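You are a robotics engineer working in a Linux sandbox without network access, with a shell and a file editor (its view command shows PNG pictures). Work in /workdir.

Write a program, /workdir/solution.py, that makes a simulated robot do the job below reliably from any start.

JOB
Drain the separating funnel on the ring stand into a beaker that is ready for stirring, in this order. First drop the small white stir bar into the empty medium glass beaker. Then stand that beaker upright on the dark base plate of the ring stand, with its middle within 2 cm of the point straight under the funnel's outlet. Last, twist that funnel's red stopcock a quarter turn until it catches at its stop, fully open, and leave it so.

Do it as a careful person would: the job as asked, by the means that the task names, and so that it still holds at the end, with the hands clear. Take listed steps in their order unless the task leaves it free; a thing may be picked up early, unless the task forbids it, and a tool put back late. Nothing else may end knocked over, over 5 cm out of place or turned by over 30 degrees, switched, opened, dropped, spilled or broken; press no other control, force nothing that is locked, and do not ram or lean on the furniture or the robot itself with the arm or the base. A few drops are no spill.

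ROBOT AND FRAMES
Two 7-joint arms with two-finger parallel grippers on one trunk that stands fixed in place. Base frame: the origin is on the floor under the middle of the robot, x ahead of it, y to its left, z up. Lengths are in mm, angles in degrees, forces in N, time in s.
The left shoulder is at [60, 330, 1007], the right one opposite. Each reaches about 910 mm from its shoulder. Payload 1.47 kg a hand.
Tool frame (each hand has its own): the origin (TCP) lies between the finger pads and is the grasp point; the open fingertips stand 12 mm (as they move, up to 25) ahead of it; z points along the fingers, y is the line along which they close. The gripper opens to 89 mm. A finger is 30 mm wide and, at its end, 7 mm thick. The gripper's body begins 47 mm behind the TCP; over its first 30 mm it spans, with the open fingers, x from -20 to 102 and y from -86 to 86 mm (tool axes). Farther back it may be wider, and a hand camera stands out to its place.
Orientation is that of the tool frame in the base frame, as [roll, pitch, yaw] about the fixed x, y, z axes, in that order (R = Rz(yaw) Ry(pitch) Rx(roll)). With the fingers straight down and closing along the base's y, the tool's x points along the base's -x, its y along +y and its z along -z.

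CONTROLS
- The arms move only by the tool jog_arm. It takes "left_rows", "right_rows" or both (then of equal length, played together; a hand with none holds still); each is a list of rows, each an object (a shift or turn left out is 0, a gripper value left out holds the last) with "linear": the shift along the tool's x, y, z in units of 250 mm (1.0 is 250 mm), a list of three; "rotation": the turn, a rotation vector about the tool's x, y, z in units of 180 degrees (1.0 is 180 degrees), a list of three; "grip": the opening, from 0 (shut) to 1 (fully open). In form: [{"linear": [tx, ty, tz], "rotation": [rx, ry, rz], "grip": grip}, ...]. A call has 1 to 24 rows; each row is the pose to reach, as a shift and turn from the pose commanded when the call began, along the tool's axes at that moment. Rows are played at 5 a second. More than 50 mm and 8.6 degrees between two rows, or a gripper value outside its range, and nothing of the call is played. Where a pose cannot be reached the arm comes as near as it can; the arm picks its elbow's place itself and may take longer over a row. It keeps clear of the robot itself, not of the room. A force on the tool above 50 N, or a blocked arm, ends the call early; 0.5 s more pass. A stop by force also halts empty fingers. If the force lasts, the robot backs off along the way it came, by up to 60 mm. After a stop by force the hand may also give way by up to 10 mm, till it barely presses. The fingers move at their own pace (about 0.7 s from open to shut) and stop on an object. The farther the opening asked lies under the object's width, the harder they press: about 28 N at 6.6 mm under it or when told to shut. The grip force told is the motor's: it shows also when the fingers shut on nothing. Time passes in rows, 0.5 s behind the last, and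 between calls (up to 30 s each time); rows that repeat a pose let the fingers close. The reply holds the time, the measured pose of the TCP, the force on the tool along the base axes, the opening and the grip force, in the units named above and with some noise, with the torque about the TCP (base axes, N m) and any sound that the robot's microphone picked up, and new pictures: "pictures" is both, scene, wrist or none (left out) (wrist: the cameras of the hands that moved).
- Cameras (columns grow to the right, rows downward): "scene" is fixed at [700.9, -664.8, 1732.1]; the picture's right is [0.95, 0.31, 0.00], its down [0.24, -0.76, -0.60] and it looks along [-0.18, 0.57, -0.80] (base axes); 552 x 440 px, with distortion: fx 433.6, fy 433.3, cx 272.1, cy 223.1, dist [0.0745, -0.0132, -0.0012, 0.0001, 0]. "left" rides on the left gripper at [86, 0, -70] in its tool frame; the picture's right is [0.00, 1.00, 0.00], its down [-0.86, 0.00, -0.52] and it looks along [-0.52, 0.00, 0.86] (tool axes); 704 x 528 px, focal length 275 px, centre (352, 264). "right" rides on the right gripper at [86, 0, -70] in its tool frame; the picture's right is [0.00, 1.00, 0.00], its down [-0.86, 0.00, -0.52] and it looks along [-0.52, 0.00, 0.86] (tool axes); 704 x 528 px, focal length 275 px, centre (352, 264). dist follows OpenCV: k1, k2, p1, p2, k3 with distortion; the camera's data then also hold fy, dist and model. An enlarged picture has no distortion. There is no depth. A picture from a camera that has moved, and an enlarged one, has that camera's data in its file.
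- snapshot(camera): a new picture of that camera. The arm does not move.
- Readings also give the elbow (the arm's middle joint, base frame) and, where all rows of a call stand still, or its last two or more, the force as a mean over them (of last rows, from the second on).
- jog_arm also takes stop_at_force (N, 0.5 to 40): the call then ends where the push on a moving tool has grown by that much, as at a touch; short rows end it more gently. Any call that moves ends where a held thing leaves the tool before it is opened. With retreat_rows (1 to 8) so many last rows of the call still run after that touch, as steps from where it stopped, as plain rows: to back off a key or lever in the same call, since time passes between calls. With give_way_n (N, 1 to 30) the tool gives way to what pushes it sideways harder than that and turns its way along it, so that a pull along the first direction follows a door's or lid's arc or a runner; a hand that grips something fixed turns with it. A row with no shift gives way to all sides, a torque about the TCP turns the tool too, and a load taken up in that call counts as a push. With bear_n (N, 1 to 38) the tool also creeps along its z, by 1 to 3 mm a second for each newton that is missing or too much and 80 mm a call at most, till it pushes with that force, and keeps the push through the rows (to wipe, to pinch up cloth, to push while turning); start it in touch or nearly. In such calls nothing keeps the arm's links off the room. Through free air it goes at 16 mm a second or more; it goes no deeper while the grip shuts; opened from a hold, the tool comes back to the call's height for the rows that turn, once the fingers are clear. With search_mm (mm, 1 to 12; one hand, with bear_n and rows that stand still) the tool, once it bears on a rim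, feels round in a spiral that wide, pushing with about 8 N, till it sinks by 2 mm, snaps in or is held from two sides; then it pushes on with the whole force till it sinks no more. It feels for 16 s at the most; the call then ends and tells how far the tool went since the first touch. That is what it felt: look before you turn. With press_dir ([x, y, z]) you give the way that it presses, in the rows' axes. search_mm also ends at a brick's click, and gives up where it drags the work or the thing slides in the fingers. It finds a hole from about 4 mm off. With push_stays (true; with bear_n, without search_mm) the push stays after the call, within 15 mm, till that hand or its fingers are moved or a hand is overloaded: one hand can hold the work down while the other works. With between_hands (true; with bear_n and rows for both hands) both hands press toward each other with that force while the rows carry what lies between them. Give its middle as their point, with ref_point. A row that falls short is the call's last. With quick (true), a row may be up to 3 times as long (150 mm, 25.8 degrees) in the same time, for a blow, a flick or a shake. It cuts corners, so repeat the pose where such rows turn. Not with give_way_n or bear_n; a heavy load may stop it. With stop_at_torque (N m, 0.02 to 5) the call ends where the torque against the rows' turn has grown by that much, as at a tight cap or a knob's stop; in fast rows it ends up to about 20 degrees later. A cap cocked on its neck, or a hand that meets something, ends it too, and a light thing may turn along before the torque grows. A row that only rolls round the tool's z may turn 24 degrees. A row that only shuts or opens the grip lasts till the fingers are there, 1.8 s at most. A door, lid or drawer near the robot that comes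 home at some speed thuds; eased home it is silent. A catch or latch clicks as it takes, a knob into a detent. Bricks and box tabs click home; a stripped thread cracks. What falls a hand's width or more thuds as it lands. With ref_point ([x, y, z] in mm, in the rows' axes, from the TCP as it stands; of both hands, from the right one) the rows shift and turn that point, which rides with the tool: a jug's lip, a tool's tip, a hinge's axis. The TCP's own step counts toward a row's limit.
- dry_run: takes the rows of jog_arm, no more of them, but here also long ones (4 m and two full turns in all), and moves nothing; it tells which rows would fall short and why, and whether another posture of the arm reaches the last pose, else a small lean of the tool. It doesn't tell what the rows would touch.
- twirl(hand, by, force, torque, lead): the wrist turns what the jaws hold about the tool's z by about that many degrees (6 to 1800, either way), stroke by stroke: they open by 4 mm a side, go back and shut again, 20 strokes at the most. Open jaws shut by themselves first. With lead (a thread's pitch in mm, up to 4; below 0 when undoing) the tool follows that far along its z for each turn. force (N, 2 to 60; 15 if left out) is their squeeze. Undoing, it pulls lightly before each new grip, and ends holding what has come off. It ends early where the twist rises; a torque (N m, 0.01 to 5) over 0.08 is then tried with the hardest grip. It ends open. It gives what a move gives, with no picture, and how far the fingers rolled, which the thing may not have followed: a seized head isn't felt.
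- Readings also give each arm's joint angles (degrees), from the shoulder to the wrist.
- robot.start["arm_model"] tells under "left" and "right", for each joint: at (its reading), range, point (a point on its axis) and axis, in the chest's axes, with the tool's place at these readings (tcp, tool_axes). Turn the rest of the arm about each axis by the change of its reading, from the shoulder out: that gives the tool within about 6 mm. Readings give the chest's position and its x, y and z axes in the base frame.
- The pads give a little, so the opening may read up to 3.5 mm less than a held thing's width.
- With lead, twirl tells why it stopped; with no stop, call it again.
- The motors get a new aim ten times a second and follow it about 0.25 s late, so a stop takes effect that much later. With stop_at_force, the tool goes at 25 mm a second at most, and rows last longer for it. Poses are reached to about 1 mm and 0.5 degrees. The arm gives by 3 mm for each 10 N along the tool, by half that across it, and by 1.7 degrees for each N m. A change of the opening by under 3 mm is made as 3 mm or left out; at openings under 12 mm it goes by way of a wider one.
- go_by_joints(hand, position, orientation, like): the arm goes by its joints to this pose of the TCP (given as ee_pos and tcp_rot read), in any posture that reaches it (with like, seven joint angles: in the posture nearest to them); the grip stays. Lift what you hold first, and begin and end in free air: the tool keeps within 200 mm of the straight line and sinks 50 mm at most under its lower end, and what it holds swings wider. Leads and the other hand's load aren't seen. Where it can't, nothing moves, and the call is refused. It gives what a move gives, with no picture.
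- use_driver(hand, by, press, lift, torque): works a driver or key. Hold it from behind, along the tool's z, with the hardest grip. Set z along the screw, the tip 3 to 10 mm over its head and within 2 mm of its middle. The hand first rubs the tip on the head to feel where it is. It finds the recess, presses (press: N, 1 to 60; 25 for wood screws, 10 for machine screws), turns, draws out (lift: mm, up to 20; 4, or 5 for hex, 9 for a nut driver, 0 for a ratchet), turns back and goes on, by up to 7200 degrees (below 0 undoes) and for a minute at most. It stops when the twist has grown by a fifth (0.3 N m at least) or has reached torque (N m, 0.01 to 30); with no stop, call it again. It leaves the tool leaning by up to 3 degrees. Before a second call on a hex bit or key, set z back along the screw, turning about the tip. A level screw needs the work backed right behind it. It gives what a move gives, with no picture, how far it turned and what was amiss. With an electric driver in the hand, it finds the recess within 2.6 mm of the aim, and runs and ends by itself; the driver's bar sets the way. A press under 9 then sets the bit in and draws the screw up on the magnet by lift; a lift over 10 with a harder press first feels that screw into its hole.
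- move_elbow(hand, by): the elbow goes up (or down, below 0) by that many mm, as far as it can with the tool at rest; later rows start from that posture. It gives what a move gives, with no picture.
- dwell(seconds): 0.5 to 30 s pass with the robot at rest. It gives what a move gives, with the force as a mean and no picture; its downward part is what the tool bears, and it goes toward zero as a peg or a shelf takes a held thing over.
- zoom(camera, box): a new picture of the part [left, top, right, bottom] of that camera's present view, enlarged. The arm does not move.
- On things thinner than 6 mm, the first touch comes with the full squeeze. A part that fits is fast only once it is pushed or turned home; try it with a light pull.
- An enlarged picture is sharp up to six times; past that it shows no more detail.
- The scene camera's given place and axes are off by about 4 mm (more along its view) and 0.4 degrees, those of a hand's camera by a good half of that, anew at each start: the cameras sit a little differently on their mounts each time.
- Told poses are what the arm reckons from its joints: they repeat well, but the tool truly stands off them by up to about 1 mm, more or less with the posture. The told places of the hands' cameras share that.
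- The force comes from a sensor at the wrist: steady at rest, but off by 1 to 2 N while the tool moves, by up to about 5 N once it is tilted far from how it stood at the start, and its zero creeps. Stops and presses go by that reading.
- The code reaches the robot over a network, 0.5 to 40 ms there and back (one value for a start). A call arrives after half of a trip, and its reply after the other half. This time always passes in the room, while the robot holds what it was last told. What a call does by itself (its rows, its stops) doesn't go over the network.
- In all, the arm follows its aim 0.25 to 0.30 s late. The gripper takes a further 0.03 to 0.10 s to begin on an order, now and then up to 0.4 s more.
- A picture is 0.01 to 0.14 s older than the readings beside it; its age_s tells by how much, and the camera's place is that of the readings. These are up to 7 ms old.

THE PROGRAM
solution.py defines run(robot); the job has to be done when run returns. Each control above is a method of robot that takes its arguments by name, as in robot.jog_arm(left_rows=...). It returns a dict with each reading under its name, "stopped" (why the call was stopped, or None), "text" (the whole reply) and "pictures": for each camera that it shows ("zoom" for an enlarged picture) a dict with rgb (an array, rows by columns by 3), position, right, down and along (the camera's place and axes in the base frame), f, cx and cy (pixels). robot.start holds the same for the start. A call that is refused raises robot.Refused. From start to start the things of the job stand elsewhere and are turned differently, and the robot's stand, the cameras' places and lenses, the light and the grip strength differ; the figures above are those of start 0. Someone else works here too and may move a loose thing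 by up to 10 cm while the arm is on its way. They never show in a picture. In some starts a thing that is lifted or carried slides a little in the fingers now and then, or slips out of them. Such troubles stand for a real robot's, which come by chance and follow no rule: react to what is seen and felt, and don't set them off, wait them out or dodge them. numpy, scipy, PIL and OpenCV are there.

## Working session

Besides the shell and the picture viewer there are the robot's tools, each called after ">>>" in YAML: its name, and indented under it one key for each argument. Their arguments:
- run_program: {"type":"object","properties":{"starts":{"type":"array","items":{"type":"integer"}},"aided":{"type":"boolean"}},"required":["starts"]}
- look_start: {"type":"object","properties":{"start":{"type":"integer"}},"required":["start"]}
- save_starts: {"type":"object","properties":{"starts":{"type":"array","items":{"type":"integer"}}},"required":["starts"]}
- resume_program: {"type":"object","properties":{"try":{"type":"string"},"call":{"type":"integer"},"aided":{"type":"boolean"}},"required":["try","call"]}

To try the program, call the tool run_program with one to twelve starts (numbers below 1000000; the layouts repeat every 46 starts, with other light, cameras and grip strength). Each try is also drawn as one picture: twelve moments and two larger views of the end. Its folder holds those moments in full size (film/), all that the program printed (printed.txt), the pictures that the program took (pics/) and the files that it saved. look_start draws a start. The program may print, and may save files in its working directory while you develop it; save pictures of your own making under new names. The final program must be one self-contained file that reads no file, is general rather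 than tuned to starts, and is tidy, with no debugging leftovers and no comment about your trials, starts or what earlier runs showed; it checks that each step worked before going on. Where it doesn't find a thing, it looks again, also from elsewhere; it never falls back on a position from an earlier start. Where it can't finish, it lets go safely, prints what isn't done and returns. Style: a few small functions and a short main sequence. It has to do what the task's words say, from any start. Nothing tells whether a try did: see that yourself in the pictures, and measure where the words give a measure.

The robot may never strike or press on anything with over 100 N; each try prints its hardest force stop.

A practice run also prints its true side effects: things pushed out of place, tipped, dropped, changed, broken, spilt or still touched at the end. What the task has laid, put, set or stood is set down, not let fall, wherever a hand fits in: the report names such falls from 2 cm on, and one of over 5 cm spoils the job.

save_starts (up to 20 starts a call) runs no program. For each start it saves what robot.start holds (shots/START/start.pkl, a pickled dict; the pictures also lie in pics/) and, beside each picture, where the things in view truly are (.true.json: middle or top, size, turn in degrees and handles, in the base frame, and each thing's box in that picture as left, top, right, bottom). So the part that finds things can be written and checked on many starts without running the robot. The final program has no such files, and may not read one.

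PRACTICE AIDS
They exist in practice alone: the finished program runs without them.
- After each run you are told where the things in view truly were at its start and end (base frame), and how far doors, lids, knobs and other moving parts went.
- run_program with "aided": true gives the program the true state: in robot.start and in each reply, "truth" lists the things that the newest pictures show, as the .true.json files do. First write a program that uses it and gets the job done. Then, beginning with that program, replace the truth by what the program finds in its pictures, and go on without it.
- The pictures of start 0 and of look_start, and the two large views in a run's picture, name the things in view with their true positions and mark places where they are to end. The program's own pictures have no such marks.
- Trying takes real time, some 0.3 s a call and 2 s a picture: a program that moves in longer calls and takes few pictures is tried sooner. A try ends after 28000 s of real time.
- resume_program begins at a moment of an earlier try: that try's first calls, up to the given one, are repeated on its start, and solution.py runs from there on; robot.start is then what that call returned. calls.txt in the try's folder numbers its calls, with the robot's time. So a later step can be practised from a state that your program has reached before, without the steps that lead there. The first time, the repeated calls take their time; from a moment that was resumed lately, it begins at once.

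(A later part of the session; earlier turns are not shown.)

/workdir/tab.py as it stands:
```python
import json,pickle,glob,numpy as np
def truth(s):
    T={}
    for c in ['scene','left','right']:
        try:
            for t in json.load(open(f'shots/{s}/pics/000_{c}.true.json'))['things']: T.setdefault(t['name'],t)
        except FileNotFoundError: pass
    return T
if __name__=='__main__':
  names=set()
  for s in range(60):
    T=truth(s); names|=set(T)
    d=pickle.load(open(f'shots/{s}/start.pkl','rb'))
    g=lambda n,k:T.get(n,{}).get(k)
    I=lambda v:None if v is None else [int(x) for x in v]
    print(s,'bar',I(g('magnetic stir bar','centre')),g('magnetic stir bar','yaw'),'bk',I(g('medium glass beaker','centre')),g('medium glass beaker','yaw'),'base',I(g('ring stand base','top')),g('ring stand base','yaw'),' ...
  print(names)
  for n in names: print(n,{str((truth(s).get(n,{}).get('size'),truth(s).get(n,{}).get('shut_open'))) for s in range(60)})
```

View /workdir/pics/m0.png

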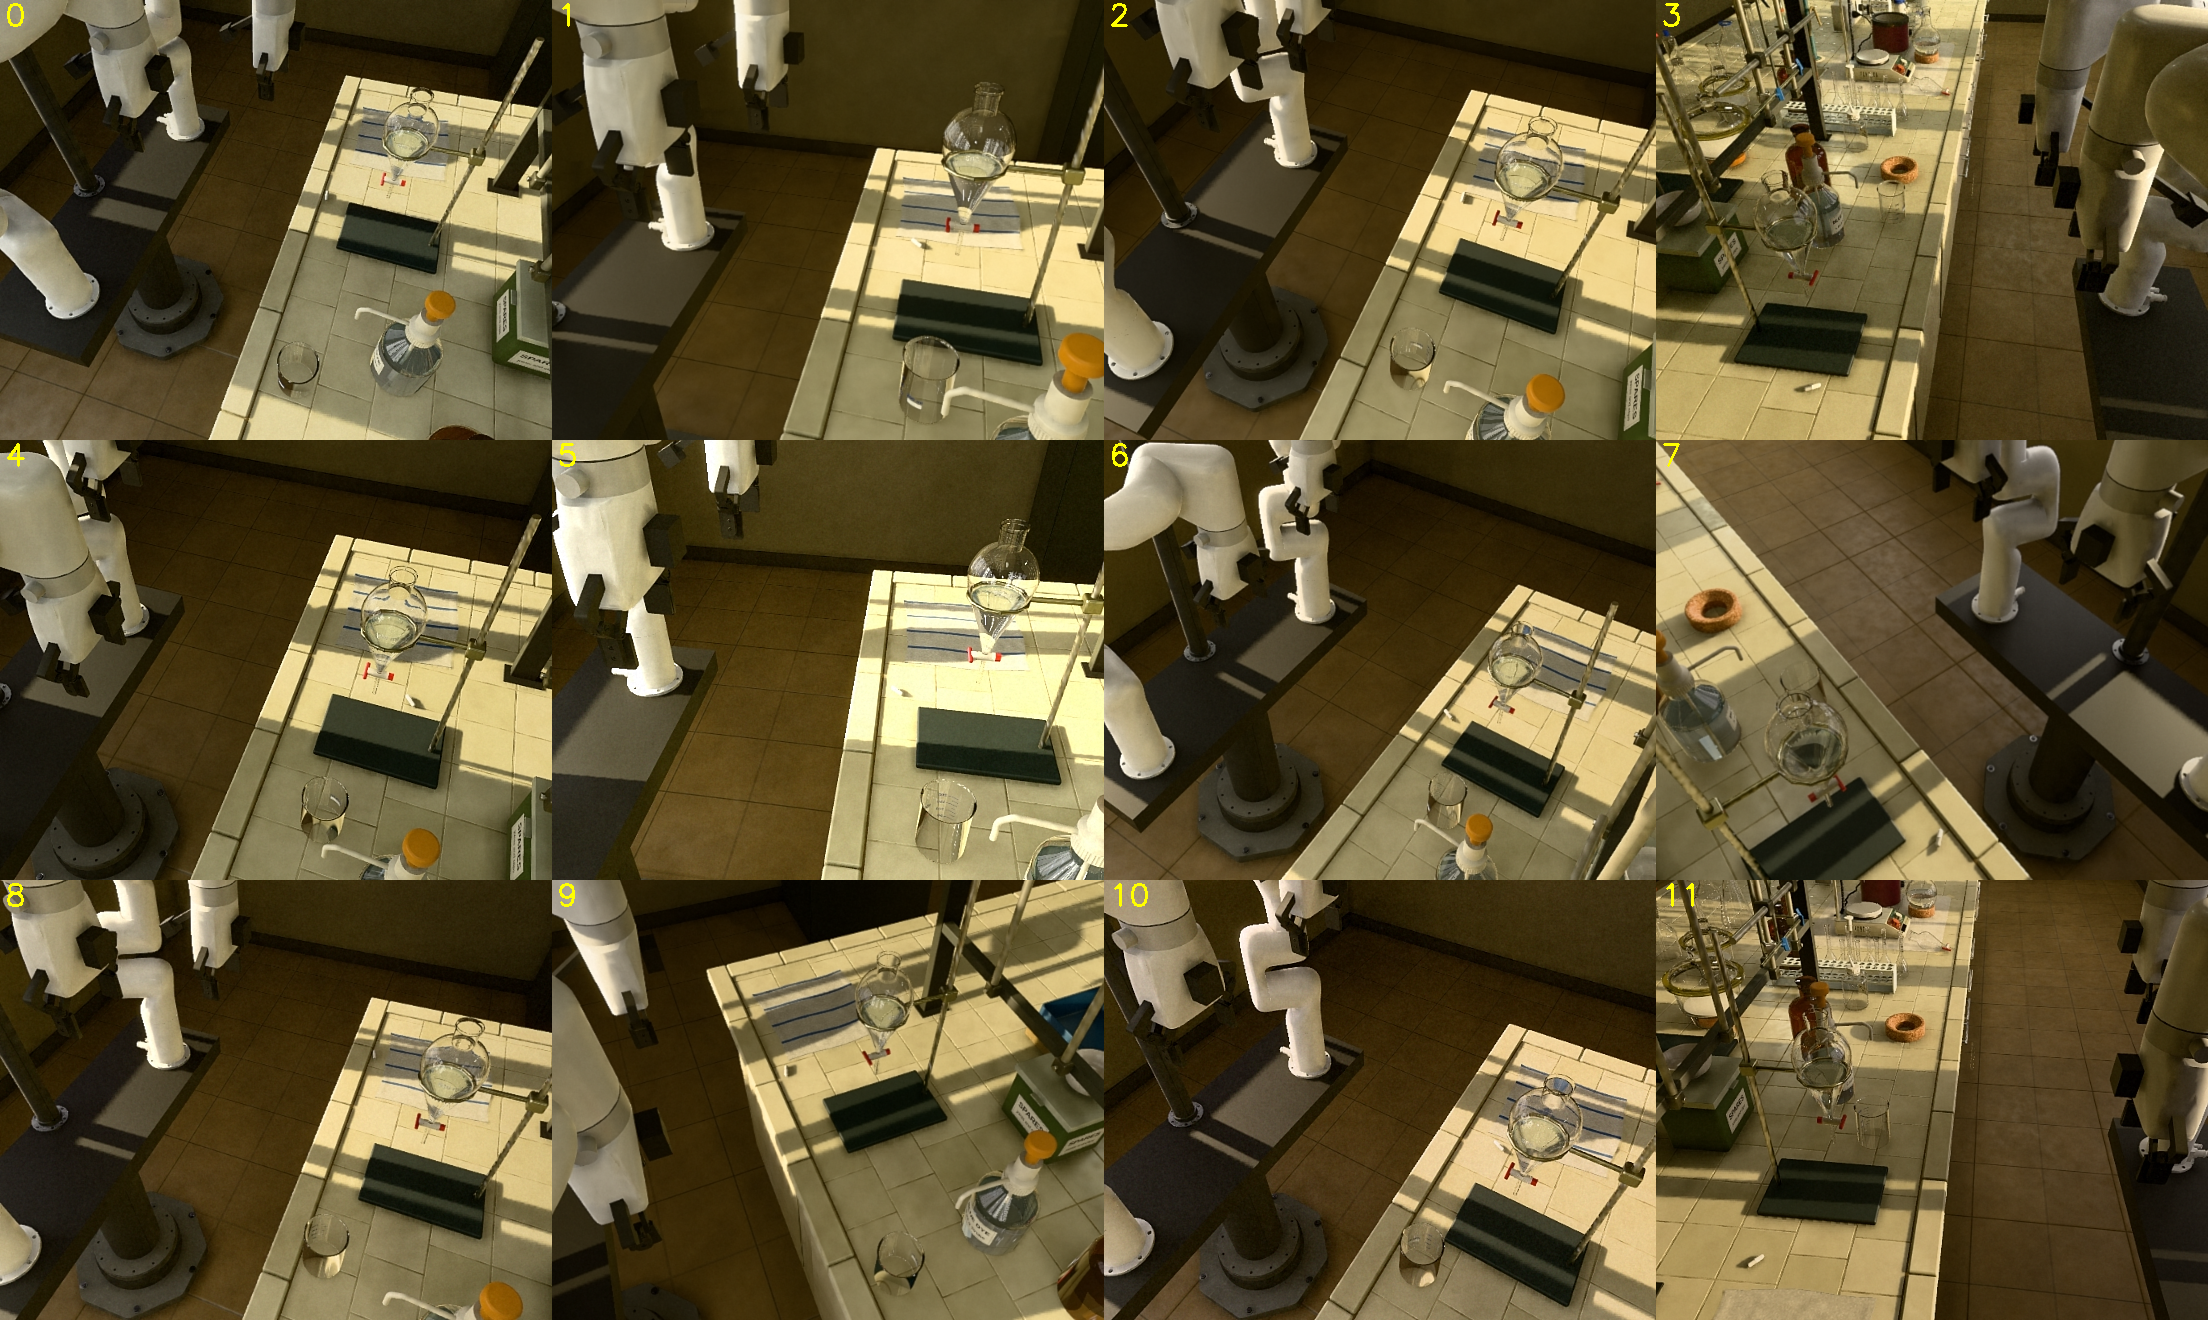

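View /workdir/pics/m1.png

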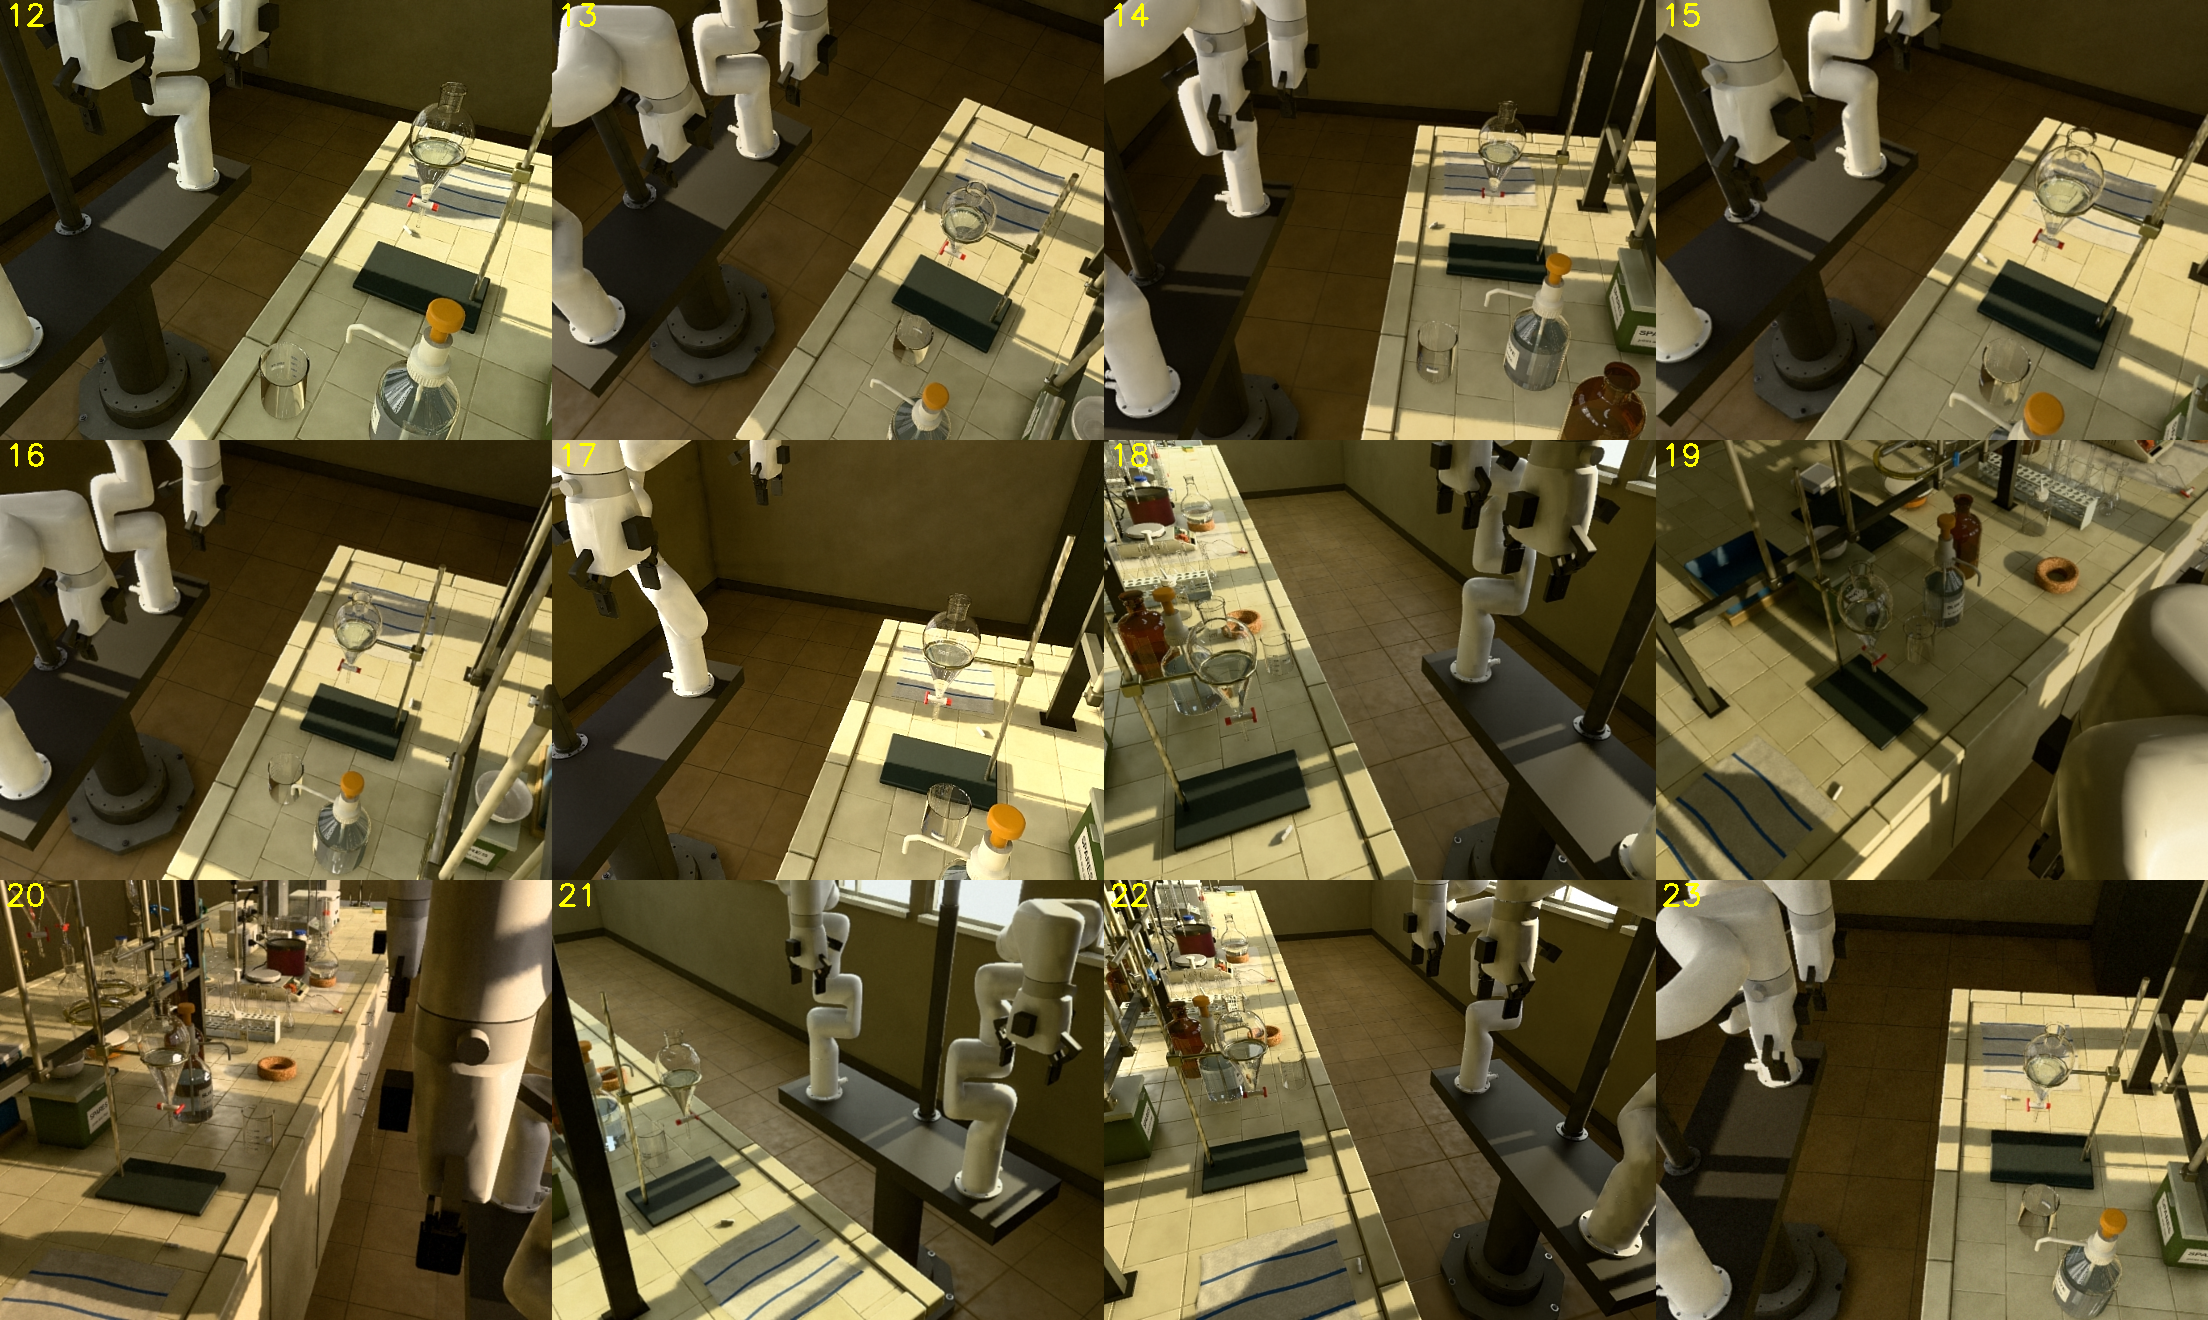

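```bash
cd /workdir; python3 -c "
from tab import *
for s in range(46):
    T=truth(s); b=T['ring stand base']['top']
    d=pickle.load(open(f'shots/{s}/start.pkl','rb'))
    print(s,np.subtract(T['magnetic stir bar']['centre'],b)[:2],np.subtract(T['medium glass beaker']['centre'],b)[:2],np.subtract(T['dispenser piston']['centre'],b) if 'dispenser piston' in T else None,d['left_ee_pos'],d['right_ee_pos'],d['left_tcp_rot'],d['right_tcp_rot'])
for s in range(46):
    T=truth(s)
    if 'dispenser piston' in T: print(T['dispenser piston']); break
"
```

```text
0 [-137.   77.] [ -85. -378.] None [457.8, 65.3, 1194.1] [334.1, -205.1, 1265.5] [-180.0, 0.1, 179.9] [179.9, 0.0, 179.9]
1 [-63. 189.] [ -24. -172.] [  90. -300.  254.] [376.0, 110.1, 1194.0] [347.0, -181.6, 1222.3] [179.9, 0.1, 180.0] [180.0, 0.0, -180.0]
2 [-106.  187.] [ -78. -234.] None [305.5, 96.0, 1266.7] [299.0, -114.5, 1307.7] [-180.0, 0.1, -180.0] [180.0, -0.1, -179.9]
3 [-22.  98.] [ -62. -402.] None [311.8, 72.2, 1248.4] [347.6, -180.6, 1220.3] [-179.9, 0.2, 179.8] [179.8, 0.2, -180.0]
4 [ 69. 105.] [ -32. -190.] None [302.6, 105.4, 1296.8] [371.9, -122.6, 1193.7] [180.0, 0.0, 180.0] [-180.0, 0.0, -180.0]
5 [-118.  114.] [ -45. -201.] None [364.9, 142.1, 1245.4] [349.1, -177.7, 1257.8] [180.0, 0.0, -180.0] [180.0, 0.1, -180.0]
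6 [-133.   59.] [ -19. -164.] None [307.7, 89.0, 1292.1] [345.1, -184.9, 1269.8] [180.0, 0.0, -180.0] [179.9, 0.1, -180.0]
7 [-124.   98.] [ -85. -262.] None [312.9, 70.3, 1237.5] [347.5, -181.8, 1272.5] [180.0, 0.0, -180.0] [179.9, 0.1, -180.0]
8 [-139.  345.] [-110. -204.] None [366.9, 137.0, 1193.7] [296.4, -122.4, 1285.0] [180.0, 0.0, -180.0] [-179.9, -0.1, 179.9]
9 [-122.  176.] [-101. -313.] None [377.4, 104.9, 1225.1] [329.1, -212.3, 1254.1] [179.8, 0.0, -180.0] [-180.0, 0.0, 180.0]
10 [-72. 182.] [ -96. -136.] None [284.4, 147.1, 1298.1] [291.6, -134.9, 1282.0] [-179.9, 0.1, -179.9] [179.9, 0.1, 179.9]
11 [106. 163.] [ -34. -156.] None [347.8, 179.9, 1228.3] [302.2, -105.5, 1273.0] [-180.0, 0.0, -180.0] [-180.0, -0.1, 180.0]
12 [-36. 137.] [ -88. -330.] None [369.6, 129.5, 1214.7] [349.5, -176.5, 1273.5] [179.9, 0.0, -180.0] [179.9, 0.0, -180.0]
13 [-131.  198.] [   2. -144.] None [360.5, 153.9, 1261.8] [295.6, -124.5, 1277.1] [180.0, 0.0, -179.9] [179.9, 0.0, -180.0]
14 [-120.   98.] [ -88. -324.] None [313.2, 66.6, 1239.8] [275.5, -163.5, 1302.7] [180.0, 0.0, 180.0] [180.0, 0.0, -180.0]
15 [-124.   49.] [  17. -175.] [  90. -300.  254.] [355.6, 162.8, 1247.0] [348.0, -179.3, 1224.8] [180.0, 0.0, 179.9] [180.0, 0.0, 180.0]
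16 [138.  99.] [ -53. -222.] None [356.6, 160.7, 1215.5] [332.3, -206.3, 1243.6] [-179.8, 0.1, 179.9] [-180.0, 0.0, -180.0]
17 [107. 143.] [  46. -143.] None [264.3, 540.5, 1279.5] [308.1, -87.0, 1291.8] [-179.8, 0.0, -179.9] [-180.0, 0.0, 179.9]
18 [-29. 103.] [-105. -365.] None [302.3, 105.0, 1286.3] [285.5, -145.3, 1304.6] [-179.9, 0.1, 179.9] [180.0, 0.1, -179.9]
19 [-83. 186.] [  43. -169.] None [284.1, 148.3, 1318.3] [295.0, -124.8, 1299.6] [180.0, 0.0, -180.0] [-180.0, 0.0, -180.0]
20 [-62. 158.] [-109. -197.] None [268.6, 537.7, 1283.0] [359.9, -154.3, 1257.7] [-179.9, -0.1, 180.0] [180.0, 0.0, 180.0]
21 [ 10. 155.] [  29. -152.] None [277.5, 527.1, 1257.7] [304.5, -100.3, 1256.6] [-179.9, 0.0, 179.9] [-180.0, -0.1, 179.9]
22 [-129.  324.] [ -98. -297.] None [306.9, 91.5, 1248.4] [337.6, -197.9, 1236.0] [180.0, 0.0, 179.9] [179.9, 0.0, -179.9]
23 [-44. 175.] [  12. -161.] None [311.7, 75.2, 1261.3] [294.2, -127.0, 1283.9] [180.0, 0.0, 180.0] [-180.0, 0.0, -180.0]
24 [ 78. 184.] [-116. -355.] None [297.7, 502.7, 1268.3] [328.7, -214.0, 1275.4] [-180.0, 0.0, -180.0] [179.9, 0.1, 180.0]
25 [-87. 102.] [  33. -154.] None [361.2, 151.2, 1247.6] [355.5, -163.2, 1194.0] [-180.0, 0.0, 180.0] [180.0, 0.1, -179.9]
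26 [141. 134.] [-113. -146.] None [395.5, 240.5, 1229.3] [296.0, -122.9, 1285.1] [179.9, 0.0, 180.0] [-180.0, 0.0, 179.9]
27 [ 69. 113.] [  31. -156.] None [366.0, 139.6, 1245.0] [362.5, -147.3, 1218.7] [180.0, 0.0, 179.9] [179.9, 0.0, 179.7]
28 [-134.  341.] [   3. -153.] None [350.7, 173.6, 1231.2] [307.3, -91.2, 1245.9] [179.7, -0.1, -179.9] [-180.0, 0.1, 179.9]
29 [-133.  319.] [-113. -198.] None [281.5, 153.5, 1297.1] [364.6, -142.5, 1214.3] [-179.9, 0.0, 180.0] [-180.0, 0.0, 180.0]
30 [-115.   82.] [   6. -166.] None [298.8, 113.7, 1285.8] [284.4, -148.3, 1283.8] [179.9, 0.0, 179.8] [179.9, 0.2, -180.0]
31 [-109.  -86.] [  37. -156.] None [295.2, 126.5, 1278.9] [277.5, -159.8, 1320.9] [179.8, 0.1, -179.8] [-179.8, 0.1, 180.0]
32 [-44. 133.] [-103. -305.] None [397.4, 546.0, 1214.9] [326.0, -216.7, 1255.5] [-180.0, 0.0, -180.0] [180.0, 0.1, -180.0]
33 [-116.  163.] [ -65. -251.] None [366.0, 139.7, 1222.3] [347.7, -179.9, 1215.4] [180.0, 0.0, -180.0] [179.9, 0.0, -179.9]
34 [-134.  179.] [ -91. -223.] None [356.2, 161.8, 1223.7] [335.9, -201.0, 1260.5] [179.9, -0.1, 179.9] [-179.9, 0.0, 180.0]
35 [ 45. 136.] [ -65. -369.] None [383.7, 80.3, 1193.8] [270.2, -172.0, 1316.3] [-180.0, 0.0, -179.9] [-180.0, 0.0, -179.9]
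36 [-134.  -27.] [ -51. -164.] None [363.9, 143.9, 1233.9] [342.5, -190.2, 1247.1] [-180.0, 0.0, 179.9] [-180.0, 0.0, 179.9]
37 [-119.   -4.] [ -68. -182.] None [302.4, 106.2, 1269.6] [335.0, -201.7, 1217.7] [180.0, 0.0, 180.0] [-180.0, 0.0, 180.0]
38 [-111.   38.] [ -86. -298.] None [312.0, 71.1, 1262.5] [346.6, -182.3, 1239.2] [180.0, 0.0, 179.9] [180.0, 0.0, -180.0]
39 [-120.   17.] [ -38. -155.] None [287.1, 141.6, 1280.4] [283.9, -148.4, 1276.4] [180.0, 0.0, 179.9] [180.0, 0.0, -180.0]
40 [-138.  128.] [ -72. -210.] None [306.0, 95.5, 1273.8] [268.3, -175.4, 1292.8] [-180.0, 0.0, 180.0] [-180.0, -0.1, -180.0]
41 [104. 179.] [-111. -269.] None [371.2, 580.9, 1193.3] [279.5, -156.4, 1298.3] [-180.0, -0.1, 179.9] [180.0, 0.0, -180.0]
42 [ 67. 100.] [ -36. -382.] [  90. -300.  254.] [301.1, 109.3, 1275.9] [355.6, -163.8, 1265.1] [-180.0, 0.0, 180.0] [-180.0, -0.1, -180.0]
43 [ 59. 158.] [  -1. -178.] None [367.4, 135.8, 1244.0] [304.9, -97.4, 1290.7] [-180.0, 0.0, -180.0] [180.0, -0.1, 180.0]
44 [-136.  151.] [-105. -308.] None [304.9, 98.0, 1260.8] [348.4, -179.1, 1251.9] [180.0, -0.1, -180.0] [-180.0, 0.0, -180.0]
45 [125. 158.] [ -99. -132.] [  90. -300.  254.] [359.1, 157.4, 1245.1] [347.9, -179.9, 1217.0] [-180.0, 0.0, -179.9] [-180.0, 0.0, -180.0]
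{'name': 'dispenser piston', 'centre': [780.0, -280.0, 1166.0], 'handles': [[780.0, -280.0, 1182.0]], 'moves': 'slides', 'axis': [0.0, 0.0, -1.0], 'now': -0.0, 'shut_open': [0.0, 30.0], 'box': [506, 332, 556, 393]}
```

```bash
cd /workdir; cat > lib0.py <<'E'
import numpy as np, cv2, pickle
from scipy.spatial.transform import Rotation as Rot

def tool_axes(yaw=0., tilt=0., roll=0.):
    """tilt 0: fingers down, camera toward robot; tilt 90: fingers level along yaw, camera below"""
    down = np.diag([-1., 1., -1.])
    return Rot.from_euler('z', yaw, degrees=True).as_matrix() @ Rot.from_euler('y', -tilt, degrees=True).as_matrix() @ down @ Rot.from_euler('z', roll, degrees=True).as_matrix()

class Arm:
    def __init__(s, robot, side, st):
        s.robot, s.side, s.st = robot, side, st
    def get(s, k): return s.st['r'][f'{s.side}_{k}']
    @property
    def p(s): return np.array(s.get('ee_pos'))
    @property
    def R(s): return Rot.from_euler('xyz', s.get('tcp_rot'), degrees=True).as_matrix()
    def jog(s, rows, **kw):
        r = s.robot.jog_arm(**{s.side + '_rows': rows}, **kw); s.st['r'] = r
        if r['stopped']: print('STOPPED', r['stopped'])
        return r
    def move(s, p=None, R=None, grip=None, step=40., turn=8., **kw):
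        p = s.p if p is None else np.array(p, float); R = s.R if R is None else R
        while True:
            d = s.R.T @ (p - s.p); w = Rot.from_matrix(s.R.T @ R).as_rotvec(degrees=True)
            n = max(1, int(np.ceil(max(np.linalg.norm(d) / step, np.linalg.norm(w) / turn))))
            rows = [dict(linear=list(d * k / n / 250), rotation=list(w * k / n / 180)) for k in range(1, min(n, 23) + 1)]
            rows.append(dict(rows[-1]))
            if grip is not None:
                for r in rows: r['grip'] = grip
            r = s.jog(rows, **kw)
            if n <= 23 or r['stopped']: break
        print(s.side, 'at', s.p, 'err', np.round(s.p - p, 1), np.round(Rot.from_matrix(s.R.T @ R).magnitude() * 57.3, 1), s.get('joint angles'), s.get('ft_force'))
        return r
    def grip(s, g):
        r = s.jog([dict(grip=g)]); print('grip', s.get('gripper_width'), s.get('finger_force')); return r
    def byj(s, p, R, like=None):
        kw = dict(like=[float(x) for x in like]) if like is not None else {}
        r = s.robot.go_by_joints(hand=s.side, position=[float(x) for x in p], orientation=list(Rot.from_matrix(R).as_euler('xyz', degrees=True)), **kw); s.st['r'] = r
        print(s.side, 'byj', r['stopped'], s.p, s.get('joint angles')); return r

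def project(pic, P):
    d = np.asarray(P, float) - pic['position']
    z = d @ pic['along']; x = d @ pic['right'] / z; y = d @ pic['down'] / z
    if 'dist' in pic and pic['dist'] is not None:
        k1, k2, p1, p2, k3 = pic['dist']; r2 = x*x + y*y; g = 1 + k1*r2 + k2*r2**2 + k3*r2**3
        x, y = x*g + 2*p1*x*y + p2*(r2 + 2*x*x), y*g + p1*(r2 + 2*y*y) + 2*p2*x*y
    return np.stack([pic['cx'] + pic['f'] * x, pic['cy'] + pic.get('fy', pic['f']) * y], -1)

def zoom_at(robot, cam, pic, P, half):
    u, v = project(pic, P); H, W = pic['rgb'].shape[:2]
    hw, hh = half, half * H / W
    u = np.clip(u, hw, W - hw); v = np.clip(v, hh, H - hh)
    return robot.zoom(camera=cam, box=[int(u - hw), int(v - hh), int(u + hw), int(v + hh)])['pictures']['zoom']
E
cat > body.py <<'E'
def run(robot):
    st = {'r': robot.start}
    L, Rr = Arm(robot, 'left', st), Arm(robot, 'right', st)
    T = {t['name']: t for t in robot.start['truth']} if isinstance(robot.start['truth'], list) else robot.start['truth']
    print(robot.start['truth'])
    base = np.array([740, -30, 912.]); bar = np.array([603, 47, 904.]); bk = np.array([655, -408, 947.]); hd = np.array([720, -30, 1084.])
    snap = lambda c: robot.snapshot(camera=c)['pictures'][c]
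    L.move([450, 200, 1200], tool_axes(0, 15)); 
    Rr.move([450, -200, 1200], tool_axes(0, 15))
    a = snap('left'); b = snap('right')
    z = zoom_at(robot, 'right', b, bk, 120); print({k: (v.shape if k == 'rgb' else v) for k, v in z.items()})
    zoom_at(robot, 'left', a, bar, 120)
    L.move([620, 130, 1100], tool_axes(0, 0)); a = snap('left'); zoom_at(robot, 'left', a, bar, 60)
    L.move([450, 250, 1200], tool_axes(0, 15))
    Rr.move([600, -30, 1150], tool_axes(0, 70)); b = snap('right'); zoom_at(robot, 'right', b, hd, 60)
    Rr.move([620, -150, 1150], tool_axes(55, 65)); b = snap('right'); zoom_at(robot, 'right', b, hd, 60)
    Rr.move([420, -150, 1150], tool_axes(0, 0))
    L.move([420, 150, 1270], tool_axes(-90, 65)); a = snap('left'); zoom_at(robot, 'left', a, [420, -150, 1230], 130)
    Rr.grip(0); zoom_at(robot, 'left', a, [420, -150, 1230], 130)
    Rr.move([420, -150, 1150], tool_axes(-90, 0)); zoom_at(robot, 'left', a, [420, -150, 1230], 130)
    Rr.grip(0.2); zoom_at(robot, 'left', a, [420, -150, 1230], 130)
    Rr.grip(0.8); zoom_at(robot, 'left', a, [420, -150, 1230], 130)
    Rr.grip(1); zoom_at(robot, 'left', a, [420, -150, 1230], 130)
    print(st['r']['text'])
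E
cat lib0.py body.py > solution.py
```

```text
(no output)
```

>>> run_program:
  starts: [0]
  aided: true

```text
start 0: the program ran to its end; ended at 24 s after 30 calls; force stops 0; side effects: none; picture: runs/005_start0/film.png
truly, at the start (base frame, mm): magnetic stir bar middle [603.0, 47.0, 904.0], turned -82.0 degrees; medium glass beaker middle [655.0, -408.0, 947.0], turned -79.0 degrees; ring stand base top [740.0, -30.0, 912.0], turned -90.0 degrees; ring stand stopcock middle [734.0, -30.0, 1084.0], turned to 0.0 degrees (shut 0.0, open 90.0); separating funnel middle [740.0, -30.0, 1161.0], turned 0.0 degrees; ring stand middle [770.0, -30.0, 1150.0], turned -90.0 degrees
truly, at the end (base frame, mm): magnetic stir bar middle [603.0, 47.0, 904.0], turned -82.0 degrees; medium glass beaker middle [655.0, -408.0, 947.0], turned -79.0 degrees; ring stand base top [740.0, -30.0, 912.0], turned -90.0 degrees; ring stand stopcock middle [734.0, -30.0, 1084.0], turned to 0.0 degrees (shut 0.0, open 90.0); separating funnel middle [740.0, -30.0, 1161.0], turned 0.0 degrees; ring stand middle [770.0, -30.0, 1150.0], turned -90.0 degrees; dispenser head middle [789.0, -330.0, 1022.0], turned -90.0 degrees; dispenser piston middle [830.0, -330.0, 1166.0], slid to -0.0 (shut 0.0, open 30.0)
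truly, parts that move: ring stand stopcock turns from 0 (shut) to 90 (open) degrees: 0 at the start, 0 to 0 on the way, 0 at the end; dispenser piston slides from 0 (shut) to 30 (open) mm: -0 at the start, -0 to -0 on the way, -0 at the end
re': [740.0, -30.0, 1161.0], 'size': [91.0, 86.0, 255.0], 'yaw': 0.0, 'tilt': 0, 'foot_top_z': [1034.0, 1289.0]}, {'name': 'ring stand', 'centre': [770.0, -30.0, 1150.0], 'size': [140.0, 220.0, 500.0], 'yaw': -90.0, 'tilt': 0, 'foot_top_z': [900.0, 1400.0]}]
left at [ 450.   200.1 1199.4] err [ 0.   0.1 -0.6] 0.2 [16.6, -20.5, 3.7, 103.3, -3.9, 83.0, -160.0] [-0.5, -0.1, 0.3]
right at [ 449.7 -199.8 1199.8] err [-0.3  0.2 -0.2] 0.2 [67.6, -25.4, -32.0, 102.0, -22.1, 87.7, -144.6] [0.3, -0.3, -0.3]
{'position': array([ 348.8, -200.2, 1245.8]), 'right': array([ 0.0023,  1.    , -0.001 ]), 'down': array([ 0.6935, -0.0008,  0.7205]), 'along': array([ 0.7205, -0.0024, -0.6935]), 'f': 806.1, 'cx': 742.1, 'cy': 269.9, 'age_s': 0.037, 'rgb': (528, 704, 3)}
left at [ 620.5  130.2 1100.3] err [0.5 0.2 0.3] 0.1 [17.1, 28.1, 4.2, 57.1, -1.9, 94.8, -159.3] [-0.2, -0.2, 0.3]
left at [ 449.3  250.3 1200. ] err [-0.7  0.3  0. ] 0.2 [12.5, -23.2, 0.8, 105.5, -3.1, 83.2, -166.9] [-0.5, -0.2, 0.3]
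right at [ 600.1  -29.6 1149.7] err [ 0.1  0.4 -0.3] 0.4 [57.9, -2.8, -21.3, 114.4, -86.8, 34.9, -80.8] [0.9, -1.5, -1.1]
right at [ 620.6 -151.1 1150.6] err [ 0.6 -1.1  0.6] 0.4 [32.2, 25.9, -51.2, 87.7, -91.5, -71.7, -97.4] [0.4, -0.9, -0.6]
right at [ 441.5 -150.2 1150.3] err [21.5 -0.2  0.3] 9.2 [53.5, 22.8, -48.1, 62.3, -160.4, -94.6, 6.0] [0.1, -0.2, -0.6]
left at [ 420.9  152.9 1267.3] err [ 0.9  2.9 -2.7] 3.9 [175.3, -108.0, 7.0, 110.2, -84.2, 122.7, -175.2] [-0.1, -1.2, 2.6]
grip 0.0 22.9
right at [ 431.4 -151.3 1151.6] err [11.4 -1.3  1.6] 59.6 [36.2, 18.7, -15.5, 61.9, -175.7, -94.8, 52.8] [0.3, -0.1, -0.2]
grip 18.1 0.1
grip 70.9 0.1
grip 88.7 0.0
time: 24.4
left_ee_pos: [420.5, 153.1, 1267.5]
left_tcp_rot: [-176.7, 63.6, 96.5]
left_ft_force: [0.3, -1.4, 2.5]
left_mean force: [0.14, -1.21, 2.67]
left_ft_torque: [0.42, 0.02, -0.04]
left_gripper_width: 88.7
left_finger_force: 0.0
left_joint angles: [175.2, -108.0, 6.9, 110.3, -84.1, 122.6, -175.2]
left_elbow: [352.9, 361.1, 965.8]
right_ee_pos: [431.5, -151.2, 1151.6]
right_tcp_rot: [176.2, 3.7, 149.4]
right_ft_force: [0.2, -0.1, -0.2]
right_mean force: [0.24, -0.13, -0.17]
right_ft_torque: [0.02, 0.03, 0.01]
right_gripper_width: 88.7
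right_finger_force: 0.0
right_joint angles: [36.3, 18.7, -15.6, 61.9, -175.7, -94.8, 52.7]
right_elbow: [182.8, -257.1, 1268.1]
right joints allow a turn about the tool's z of: [120.0, -220.0]
chest position: [0.0, 0.1, 1007.0]
chest axes: [[1.0, 0.0, 0.0], [0.0, 1.0, 0.0], [0.0, 0.0, 1.0]]
```

```bash
cd /workdir; ls runs/005_start0 runs/005_start0/pics runs/005_start0/film; cat runs/005_start0/calls.txt | cut -c1-150; cat > mont.py <<'E'
import sys,cv2,numpy as np
def mont(files,out,cols=3,scale=1.0):
    ims=[cv2.imread(f) if isinstance(f,str) else f for f in files]
    h=max(i.shape[0] for i in ims); w=max(i.shape[1] for i in ims)
    o=[]
    for f,i in zip(files,ims):
        c=np.zeros((h,w,3),np.uint8); c[:i.shape[0],:i.shape[1]]=i
        if isinstance(f,str): cv2.putText(c,'/'.join(f.split('/')[-3::2]),(3,14),0,0.5,(0,255,255),1)
        o.append(c)
    while len(o)%cols: o.append(np.zeros((h,w,3),np.uint8))
    m=np.vstack([np.hstack(o[k:k+cols]) for k in range(0,len(o),cols)])
    if scale!=1: m=cv2.resize(m,None,fx=scale,fy=scale,interpolation=cv2.INTER_AREA)
    cv2.imwrite(out,m)
if __name__=='__main__':
    mont(sys.argv[4:],sys.argv[1],int(sys.argv[2]),float(sys.argv[3]))
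E
python3 mont.py pics/a.png 3 1 $(ls runs/005_start0/pics/*.png | grep -v 000_ | head -6);python3 mont.py pics/b.png 3 1 $(ls runs/005_start0/pics/*.png | grep -v 000_ | tail -n +7 | head -6)
```

```text
runs/005_start0:
calls.txt
film
film.png
pics
printed.txt
solution.py

runs/005_start0/film:
00_0s.png
01_0s.png
02_5s.png
03_5s.png
04_12s.png
05_12s.png
06_18s.png
07_18s.png
08_23s.png
09_23s.png
10_24s.png
11_24s.png

runs/005_start0/pics:
000_left.json
000_left.png
000_right.json
000_right.png
000_scene.json
000_scene.png
003_left.json
003_left.png
004_right.json
004_right.png
005_zoom.json
005_zoom.png
006_zoom.json
006_zoom.png
009_left.json
009_left.png
010_zoom.json
010_zoom.png
013_right.json
013_right.png
014_zoom.json
014_zoom.png
017_right.json
017_right.png
018_zoom.json
018_zoom.png
022_left.json
022_left.png
023_zoom.json
023_zoom.png
025_zoom.json
025_zoom.png
027_zoom.json
027_zoom.png
029_zoom.json
029_zoom.png
032_zoom.json
032_zoom.png
034_zoom.json
034_zoom.png
1 1.6 s jog_arm
2 3.1 s jog_arm
3 3.1 s snapshot
4 3.2 s snapshot
5 3.2 s zoom
6 3.2 s zoom
7 5.3 s jog_arm
8 5.4 s snapshot
9 5.4 s zoom
10 7.5 s jog_arm
11 9.7 s jog_arm
12 9.7 s snapshot
13 9.7 s zoom
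14 12.0 s jog_arm
15 12.0 s snapshot
16 12.0 s zoom
17 14.9 s jog_arm
18 18.3 s jog_arm
19 18.3 s snapshot
20 18.4 s zoom
21 19.7 s jog_arm
22 19.7 s zoom
23 21.3 s jog_arm
24 21.3 s zoom
25 22.3 s jog_arm
26 22.3 s zoom
27 23.4 s jog_arm
28 23.4 s zoom
29 24.4 s jog_arm
30 24.4 s zoom
```

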